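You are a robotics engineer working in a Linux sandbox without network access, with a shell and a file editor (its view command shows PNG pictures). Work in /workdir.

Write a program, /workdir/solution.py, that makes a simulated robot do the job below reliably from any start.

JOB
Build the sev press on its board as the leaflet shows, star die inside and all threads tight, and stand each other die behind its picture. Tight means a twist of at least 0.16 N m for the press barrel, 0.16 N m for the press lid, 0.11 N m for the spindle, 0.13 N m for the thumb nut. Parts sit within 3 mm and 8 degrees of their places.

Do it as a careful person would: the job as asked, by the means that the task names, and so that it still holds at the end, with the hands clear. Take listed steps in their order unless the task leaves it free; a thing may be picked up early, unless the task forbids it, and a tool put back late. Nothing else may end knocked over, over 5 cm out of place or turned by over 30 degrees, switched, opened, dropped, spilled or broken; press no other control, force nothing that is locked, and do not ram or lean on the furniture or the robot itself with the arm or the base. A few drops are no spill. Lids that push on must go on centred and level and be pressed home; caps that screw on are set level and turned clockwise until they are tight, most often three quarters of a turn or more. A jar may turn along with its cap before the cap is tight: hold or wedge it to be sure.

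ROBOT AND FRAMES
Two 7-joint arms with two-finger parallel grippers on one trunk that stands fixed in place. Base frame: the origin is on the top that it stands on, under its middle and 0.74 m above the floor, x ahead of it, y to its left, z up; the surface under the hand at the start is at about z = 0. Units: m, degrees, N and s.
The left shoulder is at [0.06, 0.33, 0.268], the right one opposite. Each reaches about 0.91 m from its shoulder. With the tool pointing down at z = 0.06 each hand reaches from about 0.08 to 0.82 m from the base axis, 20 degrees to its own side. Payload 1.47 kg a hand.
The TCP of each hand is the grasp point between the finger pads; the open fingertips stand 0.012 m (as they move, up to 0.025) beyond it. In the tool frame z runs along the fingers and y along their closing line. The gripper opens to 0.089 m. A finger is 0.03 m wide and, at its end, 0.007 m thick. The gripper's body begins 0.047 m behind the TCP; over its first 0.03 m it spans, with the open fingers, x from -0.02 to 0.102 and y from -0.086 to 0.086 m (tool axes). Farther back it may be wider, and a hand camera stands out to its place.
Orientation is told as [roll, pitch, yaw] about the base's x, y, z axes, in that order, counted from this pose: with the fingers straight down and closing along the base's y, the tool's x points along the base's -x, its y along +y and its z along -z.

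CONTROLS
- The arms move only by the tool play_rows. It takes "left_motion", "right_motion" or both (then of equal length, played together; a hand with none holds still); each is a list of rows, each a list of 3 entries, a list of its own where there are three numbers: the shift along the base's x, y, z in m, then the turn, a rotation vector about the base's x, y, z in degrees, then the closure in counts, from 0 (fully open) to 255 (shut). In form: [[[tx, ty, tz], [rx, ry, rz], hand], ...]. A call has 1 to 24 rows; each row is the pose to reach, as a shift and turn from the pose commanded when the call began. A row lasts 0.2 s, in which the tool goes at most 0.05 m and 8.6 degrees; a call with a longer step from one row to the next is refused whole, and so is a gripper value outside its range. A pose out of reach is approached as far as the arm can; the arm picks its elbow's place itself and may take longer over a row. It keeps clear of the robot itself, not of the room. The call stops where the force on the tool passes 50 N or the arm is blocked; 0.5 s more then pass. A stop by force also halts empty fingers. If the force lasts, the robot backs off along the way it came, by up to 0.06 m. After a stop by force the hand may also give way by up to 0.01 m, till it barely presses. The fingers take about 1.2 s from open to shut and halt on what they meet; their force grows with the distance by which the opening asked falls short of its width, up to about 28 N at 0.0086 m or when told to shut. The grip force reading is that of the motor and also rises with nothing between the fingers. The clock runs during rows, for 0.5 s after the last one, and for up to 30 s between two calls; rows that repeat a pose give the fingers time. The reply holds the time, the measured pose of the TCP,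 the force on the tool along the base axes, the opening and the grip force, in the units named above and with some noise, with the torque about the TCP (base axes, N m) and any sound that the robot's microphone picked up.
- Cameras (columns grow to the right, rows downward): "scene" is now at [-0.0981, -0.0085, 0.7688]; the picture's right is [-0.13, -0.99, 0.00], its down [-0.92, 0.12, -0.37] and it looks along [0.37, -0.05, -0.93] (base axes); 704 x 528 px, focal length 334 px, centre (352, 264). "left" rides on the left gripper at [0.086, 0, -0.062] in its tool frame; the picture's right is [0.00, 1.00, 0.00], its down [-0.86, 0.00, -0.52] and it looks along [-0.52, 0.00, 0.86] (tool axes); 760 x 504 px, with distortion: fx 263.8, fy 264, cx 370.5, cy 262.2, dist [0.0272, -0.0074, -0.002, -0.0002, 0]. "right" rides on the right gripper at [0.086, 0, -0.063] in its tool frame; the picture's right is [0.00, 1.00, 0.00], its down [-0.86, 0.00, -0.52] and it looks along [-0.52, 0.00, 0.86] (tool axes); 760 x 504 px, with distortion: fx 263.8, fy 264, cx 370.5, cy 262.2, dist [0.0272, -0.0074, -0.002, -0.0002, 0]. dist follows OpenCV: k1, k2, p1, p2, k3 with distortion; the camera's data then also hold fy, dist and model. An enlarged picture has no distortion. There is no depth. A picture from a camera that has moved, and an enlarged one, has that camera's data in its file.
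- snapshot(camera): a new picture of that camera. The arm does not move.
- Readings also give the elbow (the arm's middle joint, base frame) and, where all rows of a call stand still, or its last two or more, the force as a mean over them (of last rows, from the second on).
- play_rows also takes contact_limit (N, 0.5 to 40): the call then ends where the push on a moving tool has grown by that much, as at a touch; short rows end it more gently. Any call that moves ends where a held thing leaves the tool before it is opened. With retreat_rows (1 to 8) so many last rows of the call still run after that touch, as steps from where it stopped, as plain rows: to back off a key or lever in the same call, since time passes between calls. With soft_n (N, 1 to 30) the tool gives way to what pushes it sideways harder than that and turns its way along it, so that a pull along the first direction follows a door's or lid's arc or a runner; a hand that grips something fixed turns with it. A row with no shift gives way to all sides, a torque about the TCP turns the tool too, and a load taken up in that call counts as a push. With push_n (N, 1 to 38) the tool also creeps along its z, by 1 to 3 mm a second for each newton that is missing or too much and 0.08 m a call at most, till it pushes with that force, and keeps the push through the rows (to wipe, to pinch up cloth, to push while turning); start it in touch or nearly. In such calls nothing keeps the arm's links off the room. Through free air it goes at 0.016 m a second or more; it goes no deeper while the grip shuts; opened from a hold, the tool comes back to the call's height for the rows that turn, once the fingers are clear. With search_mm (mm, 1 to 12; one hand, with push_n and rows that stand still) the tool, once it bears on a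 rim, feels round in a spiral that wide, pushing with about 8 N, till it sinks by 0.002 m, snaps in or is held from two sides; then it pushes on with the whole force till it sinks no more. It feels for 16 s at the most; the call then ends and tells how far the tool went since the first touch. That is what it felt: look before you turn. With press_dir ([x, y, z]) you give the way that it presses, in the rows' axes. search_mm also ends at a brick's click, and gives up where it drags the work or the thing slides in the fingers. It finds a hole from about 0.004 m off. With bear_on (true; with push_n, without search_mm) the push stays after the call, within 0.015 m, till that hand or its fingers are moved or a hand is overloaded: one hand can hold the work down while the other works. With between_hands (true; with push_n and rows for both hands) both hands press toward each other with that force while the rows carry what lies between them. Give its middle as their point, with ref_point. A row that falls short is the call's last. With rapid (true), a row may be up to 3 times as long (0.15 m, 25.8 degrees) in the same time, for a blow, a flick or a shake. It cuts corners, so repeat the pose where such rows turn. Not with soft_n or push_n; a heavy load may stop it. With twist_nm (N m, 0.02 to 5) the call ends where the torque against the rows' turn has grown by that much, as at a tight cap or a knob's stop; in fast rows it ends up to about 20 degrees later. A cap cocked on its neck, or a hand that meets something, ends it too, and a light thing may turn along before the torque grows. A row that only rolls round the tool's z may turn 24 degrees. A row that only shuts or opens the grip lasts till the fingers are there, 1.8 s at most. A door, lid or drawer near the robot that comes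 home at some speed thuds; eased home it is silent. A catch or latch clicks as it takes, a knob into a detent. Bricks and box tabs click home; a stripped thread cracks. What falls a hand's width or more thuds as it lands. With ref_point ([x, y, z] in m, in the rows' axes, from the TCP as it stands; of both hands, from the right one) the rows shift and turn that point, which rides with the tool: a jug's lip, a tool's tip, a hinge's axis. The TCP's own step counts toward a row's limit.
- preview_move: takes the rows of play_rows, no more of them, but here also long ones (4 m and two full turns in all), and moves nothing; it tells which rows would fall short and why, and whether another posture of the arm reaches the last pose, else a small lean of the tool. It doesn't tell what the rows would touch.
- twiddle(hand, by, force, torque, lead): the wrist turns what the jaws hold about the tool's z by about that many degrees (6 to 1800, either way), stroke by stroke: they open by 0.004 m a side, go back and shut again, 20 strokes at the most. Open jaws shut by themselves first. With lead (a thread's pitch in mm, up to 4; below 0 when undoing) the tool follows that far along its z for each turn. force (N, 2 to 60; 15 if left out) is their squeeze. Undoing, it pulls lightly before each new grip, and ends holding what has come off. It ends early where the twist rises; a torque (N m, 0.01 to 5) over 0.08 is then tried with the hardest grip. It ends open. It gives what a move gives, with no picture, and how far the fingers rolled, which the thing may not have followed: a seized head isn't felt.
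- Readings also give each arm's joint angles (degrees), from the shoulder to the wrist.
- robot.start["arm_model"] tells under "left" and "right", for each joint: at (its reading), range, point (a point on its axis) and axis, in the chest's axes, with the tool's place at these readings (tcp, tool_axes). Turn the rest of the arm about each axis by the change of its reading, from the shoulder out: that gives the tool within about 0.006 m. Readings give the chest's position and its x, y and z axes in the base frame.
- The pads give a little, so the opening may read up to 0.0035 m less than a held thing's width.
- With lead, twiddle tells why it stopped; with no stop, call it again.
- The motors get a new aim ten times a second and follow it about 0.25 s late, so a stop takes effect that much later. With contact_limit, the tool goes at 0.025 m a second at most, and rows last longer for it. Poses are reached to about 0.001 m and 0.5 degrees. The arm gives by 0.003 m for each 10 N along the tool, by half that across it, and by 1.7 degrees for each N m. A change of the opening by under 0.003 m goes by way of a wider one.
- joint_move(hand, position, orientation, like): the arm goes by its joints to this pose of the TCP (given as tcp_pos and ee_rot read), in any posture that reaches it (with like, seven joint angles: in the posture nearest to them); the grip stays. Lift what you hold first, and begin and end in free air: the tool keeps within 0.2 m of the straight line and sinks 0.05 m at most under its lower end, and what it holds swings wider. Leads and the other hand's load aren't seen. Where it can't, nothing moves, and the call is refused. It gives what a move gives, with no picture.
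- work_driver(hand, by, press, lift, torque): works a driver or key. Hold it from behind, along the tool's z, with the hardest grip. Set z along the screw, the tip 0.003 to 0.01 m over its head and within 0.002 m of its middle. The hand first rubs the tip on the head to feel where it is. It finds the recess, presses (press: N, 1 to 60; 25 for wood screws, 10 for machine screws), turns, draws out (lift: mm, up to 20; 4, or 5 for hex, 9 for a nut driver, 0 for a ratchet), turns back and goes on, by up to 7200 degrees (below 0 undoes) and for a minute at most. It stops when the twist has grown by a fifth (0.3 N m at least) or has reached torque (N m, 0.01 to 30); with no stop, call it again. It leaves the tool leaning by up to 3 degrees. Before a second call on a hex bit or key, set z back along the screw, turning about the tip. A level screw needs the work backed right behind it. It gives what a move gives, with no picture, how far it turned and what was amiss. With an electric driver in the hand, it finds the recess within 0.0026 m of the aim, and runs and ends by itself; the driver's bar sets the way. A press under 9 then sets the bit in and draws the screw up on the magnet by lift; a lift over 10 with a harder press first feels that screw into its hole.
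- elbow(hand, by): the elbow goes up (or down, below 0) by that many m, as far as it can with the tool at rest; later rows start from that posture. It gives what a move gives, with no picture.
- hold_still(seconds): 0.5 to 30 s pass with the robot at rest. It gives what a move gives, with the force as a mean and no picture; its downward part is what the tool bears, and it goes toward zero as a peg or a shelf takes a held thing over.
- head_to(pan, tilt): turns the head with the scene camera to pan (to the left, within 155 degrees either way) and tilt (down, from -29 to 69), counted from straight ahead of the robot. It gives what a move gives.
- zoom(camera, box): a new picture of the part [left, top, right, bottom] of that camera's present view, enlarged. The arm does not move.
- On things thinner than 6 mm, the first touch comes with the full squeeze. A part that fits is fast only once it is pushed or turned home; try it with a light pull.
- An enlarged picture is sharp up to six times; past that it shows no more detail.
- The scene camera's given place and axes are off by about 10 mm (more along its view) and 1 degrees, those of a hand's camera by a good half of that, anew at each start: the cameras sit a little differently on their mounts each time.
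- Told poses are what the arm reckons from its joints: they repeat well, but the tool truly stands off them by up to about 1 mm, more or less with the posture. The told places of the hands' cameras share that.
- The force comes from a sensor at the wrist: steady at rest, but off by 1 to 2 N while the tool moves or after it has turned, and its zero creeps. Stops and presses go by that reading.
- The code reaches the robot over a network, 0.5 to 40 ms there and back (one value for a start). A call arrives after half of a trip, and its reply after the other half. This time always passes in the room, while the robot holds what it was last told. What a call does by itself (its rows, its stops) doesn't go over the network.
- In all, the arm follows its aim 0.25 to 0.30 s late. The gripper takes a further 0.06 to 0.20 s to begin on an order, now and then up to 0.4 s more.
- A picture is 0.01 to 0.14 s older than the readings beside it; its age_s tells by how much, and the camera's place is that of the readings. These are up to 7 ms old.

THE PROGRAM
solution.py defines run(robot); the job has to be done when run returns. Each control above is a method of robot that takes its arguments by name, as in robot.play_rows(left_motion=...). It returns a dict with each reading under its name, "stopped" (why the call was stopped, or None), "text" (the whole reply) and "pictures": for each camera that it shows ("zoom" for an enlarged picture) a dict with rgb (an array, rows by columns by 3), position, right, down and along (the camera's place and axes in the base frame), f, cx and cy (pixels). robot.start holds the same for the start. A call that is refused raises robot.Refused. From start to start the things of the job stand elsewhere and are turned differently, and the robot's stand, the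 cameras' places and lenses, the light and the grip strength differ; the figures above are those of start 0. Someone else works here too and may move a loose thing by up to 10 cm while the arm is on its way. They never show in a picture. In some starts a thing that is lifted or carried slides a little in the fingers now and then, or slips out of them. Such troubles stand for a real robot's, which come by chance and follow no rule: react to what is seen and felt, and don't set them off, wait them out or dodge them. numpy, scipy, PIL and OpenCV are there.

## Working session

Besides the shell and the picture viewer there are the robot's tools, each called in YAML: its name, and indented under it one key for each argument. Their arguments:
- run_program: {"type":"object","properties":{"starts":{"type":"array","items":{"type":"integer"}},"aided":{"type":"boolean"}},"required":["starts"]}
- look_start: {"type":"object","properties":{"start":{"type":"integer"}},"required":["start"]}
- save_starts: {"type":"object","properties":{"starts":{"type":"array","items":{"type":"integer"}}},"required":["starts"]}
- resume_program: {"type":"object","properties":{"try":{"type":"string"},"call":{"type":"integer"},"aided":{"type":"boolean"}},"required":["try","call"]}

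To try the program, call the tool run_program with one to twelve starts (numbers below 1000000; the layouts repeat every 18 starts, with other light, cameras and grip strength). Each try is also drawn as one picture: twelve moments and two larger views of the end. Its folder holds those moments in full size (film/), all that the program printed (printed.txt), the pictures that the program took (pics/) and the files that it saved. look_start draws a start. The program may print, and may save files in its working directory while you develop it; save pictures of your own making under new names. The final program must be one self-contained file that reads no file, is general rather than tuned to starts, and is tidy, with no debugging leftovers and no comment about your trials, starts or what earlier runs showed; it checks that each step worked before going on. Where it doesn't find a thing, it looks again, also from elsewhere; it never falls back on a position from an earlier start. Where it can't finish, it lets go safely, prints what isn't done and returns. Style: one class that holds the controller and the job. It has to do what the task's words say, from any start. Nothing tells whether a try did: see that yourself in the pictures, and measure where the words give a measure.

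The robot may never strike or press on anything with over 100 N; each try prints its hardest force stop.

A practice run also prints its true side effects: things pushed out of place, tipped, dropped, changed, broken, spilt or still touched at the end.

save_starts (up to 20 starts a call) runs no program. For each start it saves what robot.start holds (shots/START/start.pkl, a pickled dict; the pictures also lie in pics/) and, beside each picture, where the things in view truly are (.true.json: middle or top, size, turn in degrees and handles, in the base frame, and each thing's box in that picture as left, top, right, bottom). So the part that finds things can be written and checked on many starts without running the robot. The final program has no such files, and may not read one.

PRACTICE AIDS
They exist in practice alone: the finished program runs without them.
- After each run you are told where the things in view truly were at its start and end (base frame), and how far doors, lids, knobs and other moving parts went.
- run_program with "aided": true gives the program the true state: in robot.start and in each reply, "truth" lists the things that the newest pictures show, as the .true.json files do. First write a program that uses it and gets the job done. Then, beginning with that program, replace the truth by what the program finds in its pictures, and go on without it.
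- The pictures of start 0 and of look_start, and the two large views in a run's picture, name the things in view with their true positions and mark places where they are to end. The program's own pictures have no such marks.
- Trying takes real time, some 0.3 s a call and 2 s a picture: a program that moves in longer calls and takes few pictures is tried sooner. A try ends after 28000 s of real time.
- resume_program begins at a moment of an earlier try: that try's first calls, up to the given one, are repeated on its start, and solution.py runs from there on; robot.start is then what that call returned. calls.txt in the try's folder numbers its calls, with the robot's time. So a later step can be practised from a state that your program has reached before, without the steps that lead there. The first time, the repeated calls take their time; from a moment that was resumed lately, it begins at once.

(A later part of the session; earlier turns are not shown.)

```bash
cd /workdir; cat src/e_controller.py
```

```text
# ---------------------------------------------------------------- the job

HANDS = ("left", "right")
SIDE = {"left": 1, "right": -1}
COLUMNS = [tube(radius, z, x=60, y=y) for y in (330, -330) for radius, z in ((45, (0, 335)), (66, (0, 25)))]
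MAST = [tube(58, (0, 47)), box((-133, 72), (-25, 25), (85, 107)), *placed(shift(x=0.022) @ turn("y", -15), [tube(22, (100, 800))])]
TABLE = box((-200, 900), (-900, 900), (-30, 0))
LOOSE = ("cross handle", "press barrel", "die ring", "press lid", "piston", "thumb nut")
FIXTURES = ("board", "leaflet", "die holder", "parts holder")
PRESS = ("die ring", "star die", "press barrel", "piston", "press lid", "spindle", "cross handle", "thumb nut")
STEEL = ("piston", "spindle")
DROPPED_IN = ("star die", "piston")
SHUT = 255
HIGH = 0.35
FOUND = 0.55
RESTING = slack_of((4, 4, 0.6), (0.03, 0.03, 4))

# How a part is held: the fingertips' height over its origin, its width there, the opening to come
# with and the opening to let go with (mm), and the step between the tool's possible yaws on it.
Grip = collections.namedtuple("Grip", "tips width coming leaving step")
GRIPS = {
    "die ring": Grip(8.8, 59, 74, 68, 60), "star die": Grip(-2.8, 50.8, 64, 60, 30),
    "press barrel": Grip(62, 52, 68, 64, 30), "piston": Grip(62, 14, 40, 17.5, 30),
    "press lid": Grip(3, 60, 74, 70, 30), "spindle": Grip(67, 22, 44, 34, 30),
    "cross handle": Grip(4.5, 22, 44, 32, 180), "thumb nut": Grip(7.5, 25, 40, 35, 30),
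    "die holder": Grip(7, 70, 86, 84, 180), **dict.fromkeys(SPARE_DIES, Grip(0, 3, 20, 14, 180))}

# Where a part goes: its mate, its seat's height on that, how far over the seat it begins to enter
# and how far over it the hand sets it (mm), and the step between its possible yaws there.
Seat = collections.namedtuple("Seat", "mate height entry rest step")
SEATS = {
    "die ring": Seat("board", 16, 8, 0, 60), "star die": Seat("die ring", 4.5, 18.5, 18, 30),
    "press barrel": Seat("die ring", 6, 14, 6.2, 30), "piston": Seat("press barrel", 0, 95, 18, 30),
    "press lid": Seat("press barrel", 83, 12, 6, 30), "spindle": Seat("press lid", -8, 36, 16.3, 90),
    "cross handle": Seat("spindle", 78, 18, 0, 90), "thumb nut": Seat("spindle", 90, 10, 6.3, 30),
    **dict.fromkeys(SPARE_DIES, Seat("board", 35.3, 14.5, 0, 180))}

# A thread's pitch (mm), the twist that counts as tight and the twist to aim for (N m).
Thread = collections.namedtuple("Thread", "pitch tight goal")
THREADS = {"press barrel": Thread(2, 0.16, 0.23), "press lid": Thread(2, 0.16, 0.22),
           "spindle": Thread(4, 0.11, 0.17), "thumb nut": Thread(1, 0.13, 0.18)}


def from_shoulder(hand, point):
    return (point - [0.06, SIDE[hand] * 0.33, 0]) * [1, 1, 0]


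def easy_yaw(hand, point):
    """The tool's yaw at which the last joint is in the middle of its range."""
    x, y, _ = from_shoulder(hand, point)
    return np.degrees(np.arctan2(y, x)) + 180


def clear_of_shoulder(hand, point):
    """The point, moved outward if it is too close to the shoulder for the hand to pass its height."""
    out = from_shoulder(hand, point)
    return point + out * max(0, 0.21 / np.linalg.norm(out) - 1)


class SevPress:
    """The controller of the two arms and the job that it does."""

    def __init__(self, robot):
        self.robot = robot
        self.readings = dict(robot.start)
        self.bias = {hand: np.zeros(3) for hand in HANDS}
        self.arms = {hand: self.arm_model(hand) for hand in HANDS}
        self.aim = {hand: self.tool(hand) for hand in HANDS}
        self.closure = dict.fromkeys(HANDS, 0)
        self.dead_ends = {hand: [] for hand in HANDS}
        self.lens = {name: dict(f=p["f"], centre=np.array([p["cx"], p["cy"]]), size=np.array(p["rgb"].shape[1::-1]))
                     for name, p in robot.start["pictures"].items()}
        self.mount = {hand: inverse(self.tool(hand)) @ told_camera(robot.start["pictures"][hand]) for hand in HANDS}
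        self.head = told_camera(robot.start["pictures"]["scene"])
        self.correction = {name: np.eye(4) for name in self.lens}
        self.body = COLUMNS + placed(turn("z", robot.start["head pan, tilt"][0]), MAST)
        self.things = {}
        self.held = {}
        self.calibrated = False
        self.carrier = {}
        self.origin = {}
        self.slots = {}
        self.built = []

    # ---- readings

    def call(self, control, **arguments):
        reply = getattr(self.robot, control)(**arguments)
        self.readings.update(reply)
        return reply

    def arm_model(self, hand):
        told = self.readings["arm_model"][hand]
        arm = {key: np.array(told[key], float) for key in ("point", "axis", "at", "range")}
        arm["axis"] /= np.linalg.norm(arm["axis"], axis=1)[:, None]
        arm["tool"] = pose(told["tcp"], Rotation.from_matrix(np.array(told["tool_axes"]).T).as_matrix())
        arm["chest"] = pose(self.readings["chest position"])
        return arm

    def tool(self, hand):
        """The tool's pose, less the small offset between its reading and the told places of its camera."""
        place = self.readings[hand + "_tcp_pos"] + self.bias[hand]
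        return pose(place) @ turn("xyz", self.readings[hand + "_ee_rot"]) @ turn("y", 180)

    def angles(self, hand):
        return np.array(self.readings[hand + "_joint angles"])

    def opening(self, hand):
        return self.readings[hand + "_grip_width"]

    def grips(self, hand, name):
        """Whether the fingers stand as they do on this part, or have been opened."""
        width = GRIPS[name].width * MM
        return self.closure[hand] < SHUT or abs(self.opening(hand) - width) < min(0.005, 0.6 * width)

    def feel_load(self, hand):
        if hand in self.held and not self.grips(hand, self.held[hand][0]):
            raise LookupError(f"the {self.held[hand][0]} slipped out of the fingers")

    def place(self, name, at):
        """Notes a thing's new pose; what it carries goes with it."""
        for rider in [rider for rider, carrier in self.carrier.items() if carrier == name]:
            self.place(rider, at @ inverse(self.things[name]) @ self.things[rider])
        self.things[name] = at

    def solids(self, without=()):
        """The robot's own columns and all things that stand somewhere."""
        return self.body + [solid for name, at in self.things.items() if name not in without
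                       for solid in placed(at, MODELS[name]["solids"])]

    # ---- moving

    def play(self, hand, poses, **options):
        """Plays these poses as rows, and gives the reason if it was stopped on the way."""
        for first in range(0, len(poses), 24):
            part = poses[first:first + 24]
            reply = self.call("play_rows", **{hand + "_motion": as_rows(self.aim[hand], part, self.closure[hand])}, **options)
            self.aim[hand] = self.tool(hand) if reply["stopped"] or "push_n" in options else part[-1]
            self.feel_load(hand)
            if reply["stopped"]:
                return reply["stopped"]
            if "out of reach" in reply["text"] and np.linalg.norm((self.tool(hand) - part[-1])[:3, 3]) > 0.004:
                self.aim[hand] = self.tool(hand)
                self.dead_ends[hand].append((part[-1][:3, 3], self.angles(hand)[5]))
                raise LookupError(f"the {hand} arm fell short")
        return None

    def move(self, hand, *waypoints, length=0.035, rest=2, **options):
        poses = along(self.aim[hand], list(waypoints), length, 8.4)
        return self.play(hand, poses + poses[-1:] * rest, **options)

    def steer(self, hand, target, length=0.005, **options):
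        """Moves on to a target, making up for how far the arm now lags behind its aim."""
        return self.move(hand, nudged(target, step_between(self.tool(hand), self.aim[hand])), length=length, rest=3, **options)

    def lift(self, hand, height, length=0.02):
        return self.move(hand, shift(z=height) @ self.aim[hand], length=length)

    def grip(self, hand, opening):
        self.closure[hand] = int(np.clip(round(SHUT * (1 - opening / 0.0893)), 0, SHUT))
        self.play(hand, [self.aim[hand]] * 2)

    def hand_skin(self, hand, opening, bare=False):
        """Points on the hand and on what it holds, in the tool's frame."""
        points = [skin_of(solid, 0.014) for solid in hand_solids(opening) + [CAMERA_SOLID]]
        if hand in self.held and not bare:
            name, at = self.held[hand]
            points.append(carry(at, MODELS[name]["skin"]))
        return np.vstack(points)

    @staticmethod
    def clearance(skin, poses, solids):
        points = np.vstack([carry(p, skin) for p in poses])
        hubs = np.array([carry(p, skin.mean(0)) for p in poses])
        reach = np.linalg.norm(skin - skin.mean(0), axis=1).max() + 0.03
        return min(0.03, distance([s for s in solids if distance([s], hubs).min() < reach], points).min())

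    def follow(self, hand, angles, waypoints):
        """The joint angles at the end of these waypoints, or None if the arm can't go through them."""
        arm, room = self.arms[hand], placed(self.things.get("leaflet", shift(z=-9)), MODELS["leaflet"]["solids"])
        needed = np.minimum([5, 3, 5, 3, 5, 5, 12], joint_room(arm, angles) - 1)
        for p in along(arm_chain(arm, angles)[0], waypoints, 0.04, 20):
            angles = arm_solve(arm, p, angles)
            if angles is None or (joint_room(arm, angles) < needed).any() or angles[3] < 25:
                return None
            if any(np.linalg.norm(p[:3, 3] - place) < 0.03 and angles[5] * bend > 0 for place, bend in self.dead_ends[hand]):
                return None
            joints = arm_chain(arm, angles)[1]
            if distance(room, np.vstack([segment_points(joints[3], joints[4], 6), joints[6]])).min() < 0.06:
                return None
        return angles

    def in_reach(self, hand, waypoints):
        rows = as_rows(self.aim[hand], along(self.aim[hand], waypoints, 0.3, 90)[:24], self.closure[hand])
        return "every row is in reach" in self.call("preview_move", **{hand + "_motion": rows})["text"]

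    def route(self, hand, opening, start, angles, target, then):
        """Waypoints (up, across, down) to the target, clear of all things, from which the arm can
        go on through the poses `then`; None if there are none."""
        skin, solids = self.hand_skin(hand, opening), self.solids()
        spin_step = step_between(start, target)[3:]
        angle = np.linalg.norm(spin_step)
        if np.linalg.norm(target[:2, 3] - start[:2, 3]) < 0.01 and angle < 0.1:
            return [target] if self.follow(hand, angles, [target, *then]) is not None else None
        spins = [spin_step] + ([spin_step * (1 - 2 * np.pi / angle)] if abs(spin_step[2]) > max(0.5, 0.8 * angle) else [])
        for detour, spin_step in itertools.product((0, 0.12), spins):
            for extra in (0, 0.025, 0.05, 0.08, 0.12, 0.17, 0.23, 0.3):
                height = max(start[2, 3], target[2, 3]) + extra
                a, b = (np.r_[p[:2, 3], height] for p in (start, target))
                before, after = [], [target]
                if height > 0.2:
                    a, b = clear_of_shoulder(hand, a), clear_of_shoulder(hand, b)
                    before = [pose(np.r_[p[:2], max(0.2, start[2, 3])], start[:3, :3]) for p in (start[:, 3], a)]
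                    after = [pose(np.r_[p[:2], max(0.2, target[2, 3])], target[:3, :3]) for p in (b, target[:, 3])] + after
                across = [nudged(pose(a + (b - a) * k + [detour * np.sin(np.pi * k), 0, 0], start[:3, :3]),
                                 np.r_[0, 0, 0, spin_step * k]) for k in np.linspace(0, 1, 5)]
                if self.clearance(skin, along(across[-1], after, 0.03, 15), solids) < 0.008:
                    return None
                poses = along(across[0], across, 0.03, 15)
                if self.clearance(skin, poses + [shift(z=-0.015) @ p for p in poses if hand in self.held], solids) > 0.015:
                    if self.follow(hand, angles, before + across + after + list(then)) is not None:
                        return before + across + after
                    break
        return None

    def parking(self, hand):
        """The pose and posture, high over the table and to the side, in which the arm waits."""
        at = pointing_down((0.34, SIDE[hand] * 0.46, HIGH), 180 + SIDE[hand] * 25)
        return at, arm_solve(self.arms[hand], at, [-25, -30, 0, 130, 0, 80, 0], 0)

    def overhand(self, hand, target, way):
        """A pose and posture with the wrist outside the tool, from which the arm gets at a target close to its shoulder."""
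        arm = self.arms[hand]
        angles = np.array([0, -20, -50 * way, 120, 150 * way, -75, 0])
        at = arm_chain(arm, angles)[0]
        at = pointing_down(np.r_[at[:2, 3], HIGH], tool_yaw(at))
        angles = arm_solve(arm, at, angles)
        swing = wrap(easy_yaw(hand, target[:3, 3]) - easy_yaw(hand, at[:3, 3]))
        angles[0] += swing * arm["axis"][0, 2]
        angles[6] = wrap(angles[6] + (tool_yaw(target) - tool_yaw(at) - swing) * arm_chain(arm, angles)[2][6, 2])
        angles = np.clip(angles, arm["range"][:, 0] + 8, arm["range"][:, 1] - 8)
        return arm_chain(arm, angles)[0], angles

    def rise(self, hand):
        """Takes the hand up over everything, clear of its shoulder and not too far from it."""
        start = self.aim[hand]
        low = shift(z=max(0, 0.2 - start[2, 3])) @ start
        out = from_shoulder(hand, start[:3, 3])
        reach = np.linalg.norm(out)
        for farthest in (0.9, 0.6, 0.5, 0.4):
            across = pose(out * (np.clip(reach, 0.25, farthest) / reach - 1))
            waypoints = [low, across @ low if reach < 0.25 else low, across @ shift(z=max(0, HIGH - start[2, 3])) @ start]
            if np.allclose(start, waypoints[-1], atol=0.01):
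                return
            if self.in_reach(hand, waypoints):
                break
        self.move(hand, *waypoints, length=0.045, rest=0)

    def swing(self, hand, angles):
        at = arm_chain(self.arms[hand], angles)[0] @ turn("y", 180)
        self.call("joint_move", hand=hand, position=at[:3, 3].tolist(), like=angles.tolist(),
                  orientation=Rotation.from_matrix(at[:3, :3]).as_euler("xyz", degrees=True).tolist())
        self.aim[hand] = self.tool(hand)
        self.feel_load(hand)

    def go_home(self, hand, angles):
        """Takes the arm to a high posture. With a load, the wrist is bent over in short moves."""
        if np.abs(self.angles(hand) - angles).max() <= 8:
            return
        if max(self.angles(hand)[5], angles[5]) < 0:
            self.park(hand)
        self.rise(hand)
        start = self.angles(hand)
        if hand in self.held and start[5] * angles[5] < 0:
            for share, bend in ((0.17, -58), (0.33, -30), (0.5, -15), (0.5, 15), (0.75, 50)):
                midway = start + share * (angles - start)
                midway[5] = bend * np.sign(angles[5])
                with contextlib.suppress(self.robot.Refused):
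                    self.swing(hand, midway)
        self.swing(hand, angles)

    def park(self, hand):
        self.go_home(hand, self.parking(hand)[1])

    def travel(self, options, opening=None):
        """Goes to the first of these (hand, target, poses to go on through) that can be reached: from where
        the arm is, else by way of another posture. Gives its number, or None."""
        for stage, (number, (hand, target, then)) in itertools.product(("here", "parked", 1, -1), list(enumerate(options))):
            close = np.linalg.norm(from_shoulder(hand, target[:3, 3])) < 0.27
            if stage == "here" and (close or hand in self.held or self.angles(hand)[5] > 0):
                start, angles = self.aim[hand], self.angles(hand)
            elif stage == "parked":
                start, angles = self.parking(hand)
            elif stage != "here" and close:
                start, angles = self.overhand(hand, target, stage)
            else:
                continue
            waypoints = self.route(hand, opening or self.opening(hand), start, angles, target, then)
            if waypoints is None:
                continue
            self.park(HANDS[1 - HANDS.index(hand)])
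            try:
                self.go_home(hand, angles)
            except self.robot.Refused:
                continue
            if opening and abs(opening - self.opening(hand)) > 0.003:
                self.grip(hand, opening)
            if self.in_reach(hand, waypoints + list(then)):
                stopped = self.move(hand, *waypoints, length=0.03 if hand in self.held else 0.045, rest=3)
                if stopped:
                    raise RuntimeError(f"the {hand} arm was stopped on its way: {stopped}")
                return number
        return None

    # ---- seeing

    def look(self, camera, point=None, radius=None, part=(0, 0, 1, 1)):
        """An enlarged view of what lies within radius of a point, or of a part of the camera's picture."""
        lens = self.lens[camera]
        frame = np.array(part) * np.tile(lens["size"], 2)
        if point is not None:
            told = self.head if camera == "scene" else self.tool(camera) @ self.mount[camera]
            seen = carry(inverse(told @ self.correction[camera]), point)
            half = lens["size"] / 2 * np.clip(2 * lens["f"] * radius * np.linalg.norm(seen) / seen[2] ** 2 / lens["size"][1], 1 / 6, 1)
            middle = np.clip(pixels(lens, seen), half, lens["size"] - half)
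            frame = np.r_[middle - half, middle + half]
        picture = self.call("zoom", camera=camera, box=[round(v) for v in frame])["pictures"]["zoom"]
        told = told_camera(picture)
        view = dict(name=camera, rgb=picture["rgb"], f=picture["f"], centre=np.array([picture["cx"], picture["cy"]]) - 0.5,
                    told=told, camera=told @ self.correction[camera], hands=[])
        if camera == "scene":
            self.head = told
        else:
            view["tool"], view["read"] = told @ inverse(self.mount[camera]), self.tool(camera)
            if self.calibrated:
                self.bias[camera] += 0.3 * (view["tool"] - view["read"])[:3, 3]
        for hand in HANDS:
            tool = view["tool"] if hand == camera else self.tool(hand)
            view["hands"] += placed(tool, hand_solids(self.opening(hand)))
        return view

    def occluders(self, view, name):
        solids = self.solids(without=[name]) + view["hands"]
        for hand, (held, at) in self.held.items():
            if held != name:
                solids += placed(view.get("tool", self.tool(hand)) @ at, MODELS[held]["solids"])
        return solids

    def measure(self, view, name, guess, reach, swing=0, slack=RESTING, plane=np.eye(3)):
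        """Fits a thing near a guessed pose. Gives the pose and the share of its edges that were seen."""
        shape, others = MODELS[name], self.occluders(view, name)
        at, share = guess, 0
        for searched in (False, True):
            edges = visible_edges(view, shape, at, others)
            if len(edges) < 20:
                return guess, 0
            if searched:
                at, share = fit_edges([(view, edges)], at, at, slack)
            else:
                at = search_edges(view, edges, at, reach, swing, plane)
        return at, share

    def unexplained(self, view):
        """The pixels that show metal where no known thing is."""
        tones, size = colours(view), pixel_size(view, on_level(view, np.array([view["rgb"].shape[1::-1]]) / 2, 0)[0])
        brush = np.ones((1 + 2 * round(0.002 / size),) * 2, np.uint8)
        known = cv2.dilate(silhouette(view, self.solids(without=["board", "die holder", "parts holder"]) + view["hands"]), brush)
        board = cv2.dilate(silhouette(view, placed(self.things["board"], MODELS["board"]["solids"])), brush)
        pale = np.max([tones["grey"], tones["white"], tones["red"]], axis=0) * (1 - board)
        metal = (np.maximum(tones["brass"], pale) > 0.6) * (1 - known)
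        return cv2.morphologyEx(cv2.morphologyEx(metal, cv2.MORPH_OPEN, np.ones((3, 3))), cv2.MORPH_CLOSE, brush)

    def strays(self, view, name):
        """The places where a view shows something unexplained that might be this part."""
        metal, found = self.unexplained(view), []
        for contour in cv2.findContours(metal, cv2.RETR_EXTERNAL, cv2.CHAIN_APPROX_NONE)[0]:
            point = on_level(view, contour[:, 0], 0.015).mean(0)
            area = cv2.contourArea(contour) * (pixel_size(view, point) / MODELS[name]["radius"]) ** 2
            if 0.06 < area < 8 and -0.15 < point[0] < 0.8 and abs(point[1]) < 0.9:
                patch = cv2.drawContours(np.zeros_like(metal), [contour], 0, 1, -1)
                if name not in STEEL or colours(view)["brass"][patch > 0].mean() < 0.3:
                    found.append(point)
        return found

    def measure_lying(self, views, name, guess, slack):
        """Fits a part freely in several views. Gives the pose and the edges that each view should show."""
        shape, at = MODELS[name], guess
        for reaches in ((10, 7, 5, 4), (5, 4, 3, 2), (2, 1.6, 1.6)):
            sights = [(view, visible_edges(view, shape, at, self.occluders(view, name))) for view in views]
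            sights = [(view, thinned(edges, min(shape["radius"] / 12, 0.003))) for view, edges in sights if len(edges) > 20]
            if sights:
                at, _ = fit_edges(sights, at, guess, slack, reaches)
        return at, sights

    def search_lying(self, views, name, point):
        """The pose of a part that lies anyhow at about this point, or None."""
        shape, best = MODELS[name], (0, None)
        paints = [self.unexplained(view) for view in views]
        for guess in lying_poses(views, paints, shape, point):
            at, sights = self.measure_lying(views, name, guess, slack_of((8, 8, 8), (15, 15, 15)))
            if len(sights) == len(views) and carry(at, shape["skin"])[:, 2].min() > -0.004:
                merit = 0
                for (view, edges), paint in zip(sights, paints):
                    near = silhouette(view, placed(pose(point), [tube(1.5 * shape["radius"] / MM, (-15, 15))])) & paint
                    explained = (silhouette(view, placed(at, shape["solids"])) & near).sum() / (1 + near.sum())
                    field = edge_field(view, max(1, 0.4 * MM / pixel_size(view, point)))
                    merit += edge_score(view, moved(at, edges), np.zeros((1, 3)), field)[0] * np.sqrt(explained) / len(views)
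                best = max(best, (merit, at), key=lambda item: item[0])
        return best

    def search(self, views, names, near=None):
        """Finds these things in the views, the clearest first; near limits it to (point, radius)."""
        found = []
        for name, view in itertools.product(names, views):
            shape = MODELS[name]
            centre, radius = near or ((0.3, 0, 0), 0.7)
            spots = square_grid(radius, np.clip(shape["radius"] / 8, 0.004, 0.01)) + np.r_[centre[:2], 0]
            spots = spots[(spots[:, 0] > -0.15) & (spots[:, 0] < 0.78)]
            match = detect(view, shape, [(np.eye(4), shape["period"])], spots, self.occluders(view, name),
                           1.5 if self.calibrated else 8)
            if match and match[0] > (0.4 if name == "leaflet" else 0.5):
                found.append((*match, name))
        for merit, at, name in sorted(found, key=lambda item: -item[0]):
            if name not in self.things and distance(self.solids(), carry(at, MODELS[name]["skin"] * 0.8) + 2 * MM * UP).min() > 0:
                self.things[name] = at

    def survey(self, names):
        """Looks over the table for these things: from the head and the parked hands, then from elsewhere."""
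        for name in names:
            self.things.pop(name, None)
        for hand in HANDS:
            self.park(hand)
        views = [self.look("scene", np.array([0.3, y, 0]), 0.32) for y in (0.25, -0.25)]
        views += [self.look("scene")] if "leaflet" in names else []
        views += [self.look(hand, np.array([0.25, SIDE[hand] * 0.4, 0]), 0.2) for hand in HANDS]
        for _ in range(2):
            self.search(views, [name for name in names if name not in self.things])
        for (x, y, yaw), hand in itertools.product(((0.25, 0.12, 180), (0.4, 0.25, 90), (0.2, 0.55, 270), (0.42, 0.45, 0)), HANDS):
            missing = [name for name in names if name not in self.things]
            if missing and self.travel([(hand, pointing_down((x, SIDE[hand] * y, 0.32), SIDE[hand] * yaw), [])]) is not None:
                self.search([self.look(hand, part=(0.12, 0, 0.88, 0.76))], missing)
        missing = [name for name in names if name not in self.things]
        if missing:
            raise RuntimeError("can't find the " + ", ".join(missing))

    def adjust(self, views, board_slack):
        """Corrects a camera's place on its mount, and the board's pose, by views of the board."""
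        camera, board, sightings, nearer = views[0]["name"], self.things["board"], [], 0
        for view in views:
            loose, toward = slack_of((20, 20, 20), (2, 2, 3)), view["camera"][:3, 3] - board[:3, 3]
            for nearer in sorted(np.linspace(-0.09, 0.09, 7), key=lambda step, last=nearer: abs(step - last)):
                at, _ = self.measure(view, "board", pose(toward * nearer) @ board, 0.035, 5, loose)
                at, share = self.measure(view, "board", at, 0.002, 0, loose)
                if share > 0.8:
                    break
            if share > 0.7:
                edges = moved(at, visible_edges(view, MODELS["board"], at, self.occluders(view, "board")))
                spread = np.linalg.inv(edge_equations(view, edges, at[:3, 3], 2)[0]) + slack_of([0.25] * 3, [0.04] * 3)
                sightings.append((view["told"], inverse(view["camera"]) @ at, np.linalg.inv(np.linalg.cholesky(spread))))
        if len(sightings) < min(len(views), 3):
            return False

        def misses(x):
            return np.concatenate([weight @ step_between(nudged(board, x[6:]), told @ nudged(np.eye(4), x[:6]) @ seen)
                                   for told, seen, weight in sightings]
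                                  + [x[:6] / ([0.01] * 3 + [0.02] * 3), x[6:] / np.sqrt(np.diag(board_slack))])

        result = least_squares(misses, np.zeros(12), x_scale=0.001)
        if np.abs(result.fun).max() > 6:
            return False
        self.correction[camera] = nudged(np.eye(4), result.x[:6])
        self.things["board"] = nudged(board, result.x[6:])
        return True

    def calibrate(self, hand):
        """Views the board from three sides to learn where the hand's camera truly sits."""
        for _ in range(3):
            board = self.things["board"]
            self.things["board"] = shift(*board[:2, 3]) @ turn("z", yaw_of(board))
            middle, views, used = np.r_[board[:2, 3], 0.024], [], []
            for wish in (-90, 0, 90):
                yaws = sorted(range(-150, 151, 30), key=lambda yaw: abs(yaw - wish))
                yaws = [yaw for yaw in yaws if all(abs(wrap(yaw - other)) >= 60 for other in used)]
                targets = [pointing_down(middle + 0.17 * UP, easy_yaw(hand, middle) + yaw) @ shift(x=0.04) for yaw in yaws]
                number = self.travel([(hand, target, []) for target in targets])
                if number is not None:
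                    views.append(self.look(hand, middle, 0.13))
                    used.append(yaws[number])
            if len(views) == 3 and self.adjust(views, slack_of((30, 30, 0.01), (0.01, 0.01, 5))):
                rows = np.vstack([np.c_[view["read"][:3, :3], np.eye(3, 2)] for view in views])
                gaps = np.concatenate([(view["told"] - view["read"])[:3, 3] for view in views])
                offsets = np.linalg.lstsq(rows, gaps, rcond=None)[0]
                axes = Rotation.from_matrix([(inverse(view["read"]) @ view["told"])[:3, :3] for view in views]).mean()
                self.mount[hand] = pose(offsets[:3], axes.as_matrix())
                self.bias[hand][:2] += offsets[3:]
                return
            self.survey(["board"])
        raise RuntimeError(f"can't calibrate the {hand} camera")
```

```bash
cd /workdir; sed -n 1,250p src/f_job.py
```

```text
    def tell_patterns(self, view, spots, scale):
        """The name of the die whose pattern shows at each of these poses, or None if that is unclear."""
        scores = np.zeros((len(spots), len(SPARE_DIES)))
        field = edge_field(view, max(0.6, 0.15 * MM / pixel_size(view, np.mean(spots, 0)[:3, 3])))
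        for (i, at), (j, name) in itertools.product(enumerate(spots), enumerate(SPARE_DIES)):
            edges = moved(at, die_pattern(name, 0) * [scale, scale, 1, 1, 1, 1])
            edges = edges[in_sight(view, edges[:, :3], [], view["hands"]) & (edges[:, 2] > 0.02)]
            if len(edges):
                scores[i, j] = edge_score(view, edges, square_grid(0.0015, 0.0003) @ at[:3, :3].T, field).max()
        orders = sorted(itertools.permutations(range(len(spots))), key=lambda order: -scores[range(len(spots)), order].sum())
        best, second = (scores[range(len(spots)), order] for order in orders[:2])
        return [SPARE_DIES[j] for j in orders[0]] if best.min() > 0.15 and best.sum() > second.sum() + 0.2 else None

    def views_of(self, name, yaws, height, back):
        """Takes a hand to one side of a thing after another, and gives the hand each time that it has measured it there."""
        yaws = list(yaws)
        for _ in range(4):
            at = self.things[name]
            choices = [(hand, pointing_down(np.r_[at[:2, 3], height], yaw_of(at) + yaw) @ shift(x=back), yaw)
                       for hand in HANDS for yaw in yaws]
            choices.sort(key=lambda choice: self.strain(*choice[:2]))
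            number = self.travel([(hand, target, []) for hand, target, _ in choices])
            if number is None:
                break
            hand, _, yaw = choices[number]
            if self.locate(hand, name, 0.012):
                yaws.remove(yaw)
                yield hand
            else:
                self.find_again(hand, name)

    def read_board(self):
        """Learns from the pictures on the board which slot is for which die."""
        for hand in self.views_of("board", range(0, 360, 90), 0.19, 0):
            spots = [self.things["board"] @ shift(x * MM, y * MM, 0.024) for x, y in PICTURES]
            names = self.tell_patterns(self.look(hand, np.mean(spots, 0)[:3, 3], 0.06), spots, 0.74)
            if names:
                self.slots = dict(zip(names, SLOTS))
                return
        raise RuntimeError("can't read the pictures on the board")

    def read_dies(self):
        """Learns which die stands where in the die holder."""
        for hand in self.views_of("die holder", (0, 180, -25, 25, 155, 205), 0.16, 0.1):
            spots = [self.things["die holder"] @ shift(x=x, z=0.0294) @ turn("z", 90) @ STANDING for x in (-0.09, -0.03, 0.03, 0.09)]
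            view = self.look_at(hand, "die holder", self.things["die holder"], -0.02)
            face = np.sign(carry(inverse(spots[0]), view["camera"][:3, 3])[2]) * 1.5 * MM
            names = self.tell_patterns(view, [at @ shift(z=face) for at in spots], 1)
            if names:
                self.things.update(zip(names, spots))
                self.carrier.update(dict.fromkeys(names, "die holder"))
                return
        raise RuntimeError("can't tell the dies apart")

    def prepare(self):
        self.survey(["board", "leaflet"])
        for hand in HANDS:
            self.calibrate(hand)
        self.park("right")
        self.adjust([self.look("scene", self.things["board"][:3, 3], 0.14)], slack_of([0.1] * 3, [0.02] * 3))
        self.calibrated = True
        self.locate("scene", "leaflet", 0.03)
        self.survey(FIXTURES[2:] + LOOSE)
        for name, at in (("star die", shift(y=-0.04, z=0.0255)), ("spindle", shift(y=0.04, z=0.012))):
            self.things[name], self.carrier[name] = self.things["parts holder"] @ at, "parts holder"
        self.read_board()
        self.read_dies()

    # ---- taking

    def look_at(self, camera, name, at, margin=0.012):
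        return self.look(camera, carry(at, MODELS[name]["middle"]), MODELS[name]["radius"] + margin)

    def locate(self, camera, name, reach):
        """Measures a thing that stands. Tells whether it was there."""
        guess = self.things[name]
        view = self.look_at(camera, name, guess, reach + 0.004)
        at, share = self.measure(view, name, guess, reach, 6 if MODELS[name]["period"] else 0)
        if share > FOUND:
            self.place(name, at)
        return share > FOUND

    def find_again(self, hand, name):
        """Looks for a thing that isn't where it was: first close by, then all over the table."""
        if name in self.carrier and not self.locate(hand, self.carrier[name], 0.012):
            name = self.carrier[name]
        riders = {rider: self.things.pop(rider) for rider in self.riders(name)}
        last = self.things.pop(name)
        self.carrier.pop(name, None)
        self.search([self.look(hand, last[:3, 3], 0.13)], [name], (last[:3, 3], 0.13))
        if name not in self.things:
            self.survey([name])
        if MODELS[name]["period"] == 180 and abs(wrap(yaw_of(self.things[name]) - yaw_of(last))) > 90:
            self.things[name] = self.things[name] @ turn("z", 180)
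        self.things.update({rider: self.things[name] @ inverse(last) @ at for rider, at in riders.items()})

    def riders(self, name):
        direct = [rider for rider, carrier in self.carrier.items() if carrier == name]
        return direct + [further for rider in direct for further in self.riders(rider)]

    def grasps(self, name):
        at, grip = self.things[name], GRIPS[name]
        spots = carry(at, np.array([(x, 0, 0) for x in ((-0.06, 0, 0.06) if name == "die holder" else (0,))]))
        return [pointing_down(spot + (grip.tips * MM + finger_tip(grip.width * MM)) * UP, yaw_of(at) + yaw)
                for spot in spots for yaw in range(0, 360, grip.step)]

    @staticmethod
    def strain(hand, tool, wish=0):
        """How far a pose is from the arm's easiest ones."""
        off = wrap(tool_yaw(tool) - easy_yaw(hand, tool[:3, 3]) - wish)
        return abs(off) / 90 + 8 * abs(np.linalg.norm(from_shoulder(hand, tool[:3, 3])) - 0.4)

    def ranked(self, name, choices, opening, wish=0):
        """The (hand, pose, cost) choices at which the hand has room, as (hand, pose), the best first."""
        costs, solids = [], self.solids(without=[name, "board", "die holder", "parts holder", *set(PRESS) & set(self.built)])
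        for hand, tool, cost in choices:
            room = min(self.clearance(self.hand_skin(hand, opening * MM, bare=True), [tool, shift(z=0.03) @ tool], solids),
                       self.clearance(skin_of(hand_solids(opening * MM)[1]), [tool], self.solids() + [TABLE]))
            if room > 0.003:
                costs.append((cost + self.strain(hand, tool, wish) + 150 * max(0, 0.018 - room), hand, tool))
        return [choice[1:] for choice in sorted(costs, key=lambda choice: choice[0])]

    def headroom(self, name, tool):
        """How far the hand has to rise from a grasp to be over the part."""
        fingers = np.vstack([skin_of(solid) for solid in hand_solids(GRIPS[name].coming * MM)])
        return carry(self.things[name], MODELS[name]["skin"])[:, 2].max() - carry(tool, fingers)[:, 2].min()

    def hover(self, name):
        """Takes a hand over a part. Gives the hand and the part's pose in its fingers to be."""
        choices = self.ranked(name, [(hand, tool, 0) for hand in HANDS for tool in self.grasps(name)], GRIPS[name].coming)
        number = self.travel([(hand, shift(z=max(self.headroom(name, tool) + 0.03, 0.14 - tool[2, 3])) @ tool, [tool])
                              for hand, tool in choices], GRIPS[name].coming * MM)
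        if number is None:
            raise RuntimeError(f"can't reach the {name}")
        hand, tool = choices[number]
        return hand, inverse(tool) @ self.things[name]

    def seize(self, name):
        """Measures a part from above and shuts the fingers on it. Gives the hand and the part's pose in it."""
        marker = self.carrier[name] if name in SPARE_DIES else name
        for _ in range(4):
            hand, within = self.hover(name)
            top = self.headroom(name, self.things[name] @ inverse(within))
            if self.locate(hand, marker, 0.012):
                self.move(hand, shift(z=top + 0.008) @ self.things[name] @ inverse(within), length=0.02, rest=3)
                if self.locate(hand, marker, 0.004):
                    break
                self.lift(hand, 0.06)
            self.find_again(hand, marker)
        else:
            raise RuntimeError(f"can't measure the {name}")
        self.steer(hand, shift(z=top + 0.003) @ self.things[name] @ inverse(within))
        if self.steer(hand, self.things[name] @ inverse(within), contact_limit=6):
            if (self.tool(hand) @ within - self.things[name])[2, 3] > 0.0015:
                raise LookupError(f"the fingers met something at the {name}")
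        self.grip(hand, 0)
        if not self.grips(hand, name):
            raise LookupError(f"the fingers missed the {name}")
        return hand, within

    def take(self, name):
        """Grips a part, measures it in the fingers and lifts it. Gives the hand."""
        hand, within = self.seize(name)
        if name in SPARE_DIES:
            within[[0, 2], 3] = (inverse(self.tool(hand)) @ self.things[name])[[0, 2], 3]
        else:
            view = self.look_at(hand, name, self.things[name])
            at, share = self.measure(view, name, self.things[name], 0.002, 0, slack_of((2, 2, 0.2), (0.2, 0.2, 2)))
            within = inverse(view["tool"]) @ (at if share > FOUND else self.things[name])
        self.held[hand] = name, within
        self.origin[name] = self.things.pop(name), self.carrier.pop(name, None)
        self.lift(hand, 0.045 if name == "spindle" else 0.03, length=0.005)
        self.check_hold(hand)
        return hand

    def check_hold(self, hand):
        """Measures the part in the fingers anew, for it may have slid. A die that is seen edge-on tells nothing."""
        name, within = self.held[hand]
        if name in SPARE_DIES:
            return
        view = self.look_at(hand, name, self.tool(hand) @ within)
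        axes, guess = view["tool"][:3, :3], view["tool"] @ within
        before = agreement(view, moved(guess, visible_edges(view, MODELS[name], guess, self.occluders(view, name))))
        at, share = self.measure(view, name, guess, 0.008, 3, slack_of((2, 0.5, 2), (0.4, 2, 0.5), axes), axes[:, [2, 0, 1]])
        if share > max(FOUND, before + 0.1):
            self.held[hand] = name, inverse(view["tool"]) @ at

    def draw_out(self):
        """Slides the die holder a little outward if a die stands too close to a shoulder for the hand."""
        out = min((from_shoulder(hand, self.things[die][:3, 3]) for hand in HANDS for die in SPARE_DIES), key=np.linalg.norm)
        if np.linalg.norm(out) > 0.142:
            return
        hand, _ = self.seize("die holder")
        step = out * min(0.152 - np.linalg.norm(out), 0.04) / np.linalg.norm(out)
        others = self.solids(without=["die holder", *SPARE_DIES])
        slides = [pose(carry(turn("z", yaw), step)) for yaw in (0, 20, -20, 40, -40)]
        slide = max(slides, key=lambda slide: min(0.01, self.clearance(MODELS["die holder"]["skin"], [slide @ self.things["die holder"]], others)))
        before = self.tool(hand)
        self.move(hand, slide @ self.aim[hand], length=0.005, contact_limit=12)
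        self.place("die holder", self.tool(hand) @ inverse(before) @ self.things["die holder"])
        self.grip(hand, GRIPS["die holder"].leaving * MM)
        self.lift(hand, 0.06)

    # ---- putting

    def seats(self, name):
        """The poses that a part may take on its mate, in the mate's frame, each with a cost."""
        seat, along_board = SEATS[name], yaw_of(self.things["board"]) - yaw_of(self.things[SEATS[name].mate])
        yaws = np.arange(0, 360, seat.step) + along_board * (name == "spindle")
        x, y = self.slots[name] if name in SPARE_DIES else (POCKET * (name == "die ring"), 0)
        return [(shift(x * MM, y * MM, seat.height * MM) @ turn("z", yaw) @ (STANDING if name in SPARE_DIES else np.eye(4)),
                 abs(wrap(yaw - along_board, 180)) / 10 if name == "cross handle" else 0) for yaw in yaws]

    def bring(self, hand):
        """Carries what the hand holds over its seat. Gives the seat in its mate's frame."""
        name, within = self.held[hand]
        mate, _, entry, _, _ = SEATS[name]
        for _ in range(3):
            choices = [(hand, self.things[mate] @ at @ inverse(within), cost) for at, cost in self.seats(name)]
            choices = self.ranked(name, choices, GRIPS[name].leaving, 60 * (name in THREADS))
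            number = self.travel([(hand, shift(z=(entry + 25) * MM) @ tool, [tool]) for hand, tool in choices])
            if number is None:
                raise RuntimeError(f"can't reach the place of the {name}")
            seat = inverse(self.things[mate]) @ choices[number][1] @ within
            if self.locate(hand, "board", 0.008):
                return seat
            self.find_again(hand, "board")
        raise RuntimeError("can't measure the board")

    def over(self, hand, seat, height):
        """The tool's pose at which the held part is so many mm over its seat."""
        name, within = self.held[hand]
        return shift(z=height * MM) @ self.things[SEATS[name].mate] @ seat @ inverse(within)

    def height(self, hand, seat):
        return (self.tool(hand) - self.over(hand, seat, 0))[2, 3] / MM

    def in_slot(self, hand):
        """Whether the held die, eased off its rest, meets a wall on both sides."""
        middle, pushes = shift(z=0.002) @ self.aim[hand], []
        for side in (1, -1):
            self.move(hand, middle, middle @ shift(y=side * 0.002), length=0.002, rest=4)
            pushes.append(self.readings[hand + "_mean force"] @ middle[:3, 1])
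        self.move(hand, middle, shift(z=-0.002) @ middle, length=0.002)
        return pushes[1] - pushes[0] > 1.5

    def is_in(self, hand, seat):
        """Whether the held part has gone into its seat, though it may have slid in the fingers."""
        name = self.held[hand][0]
```

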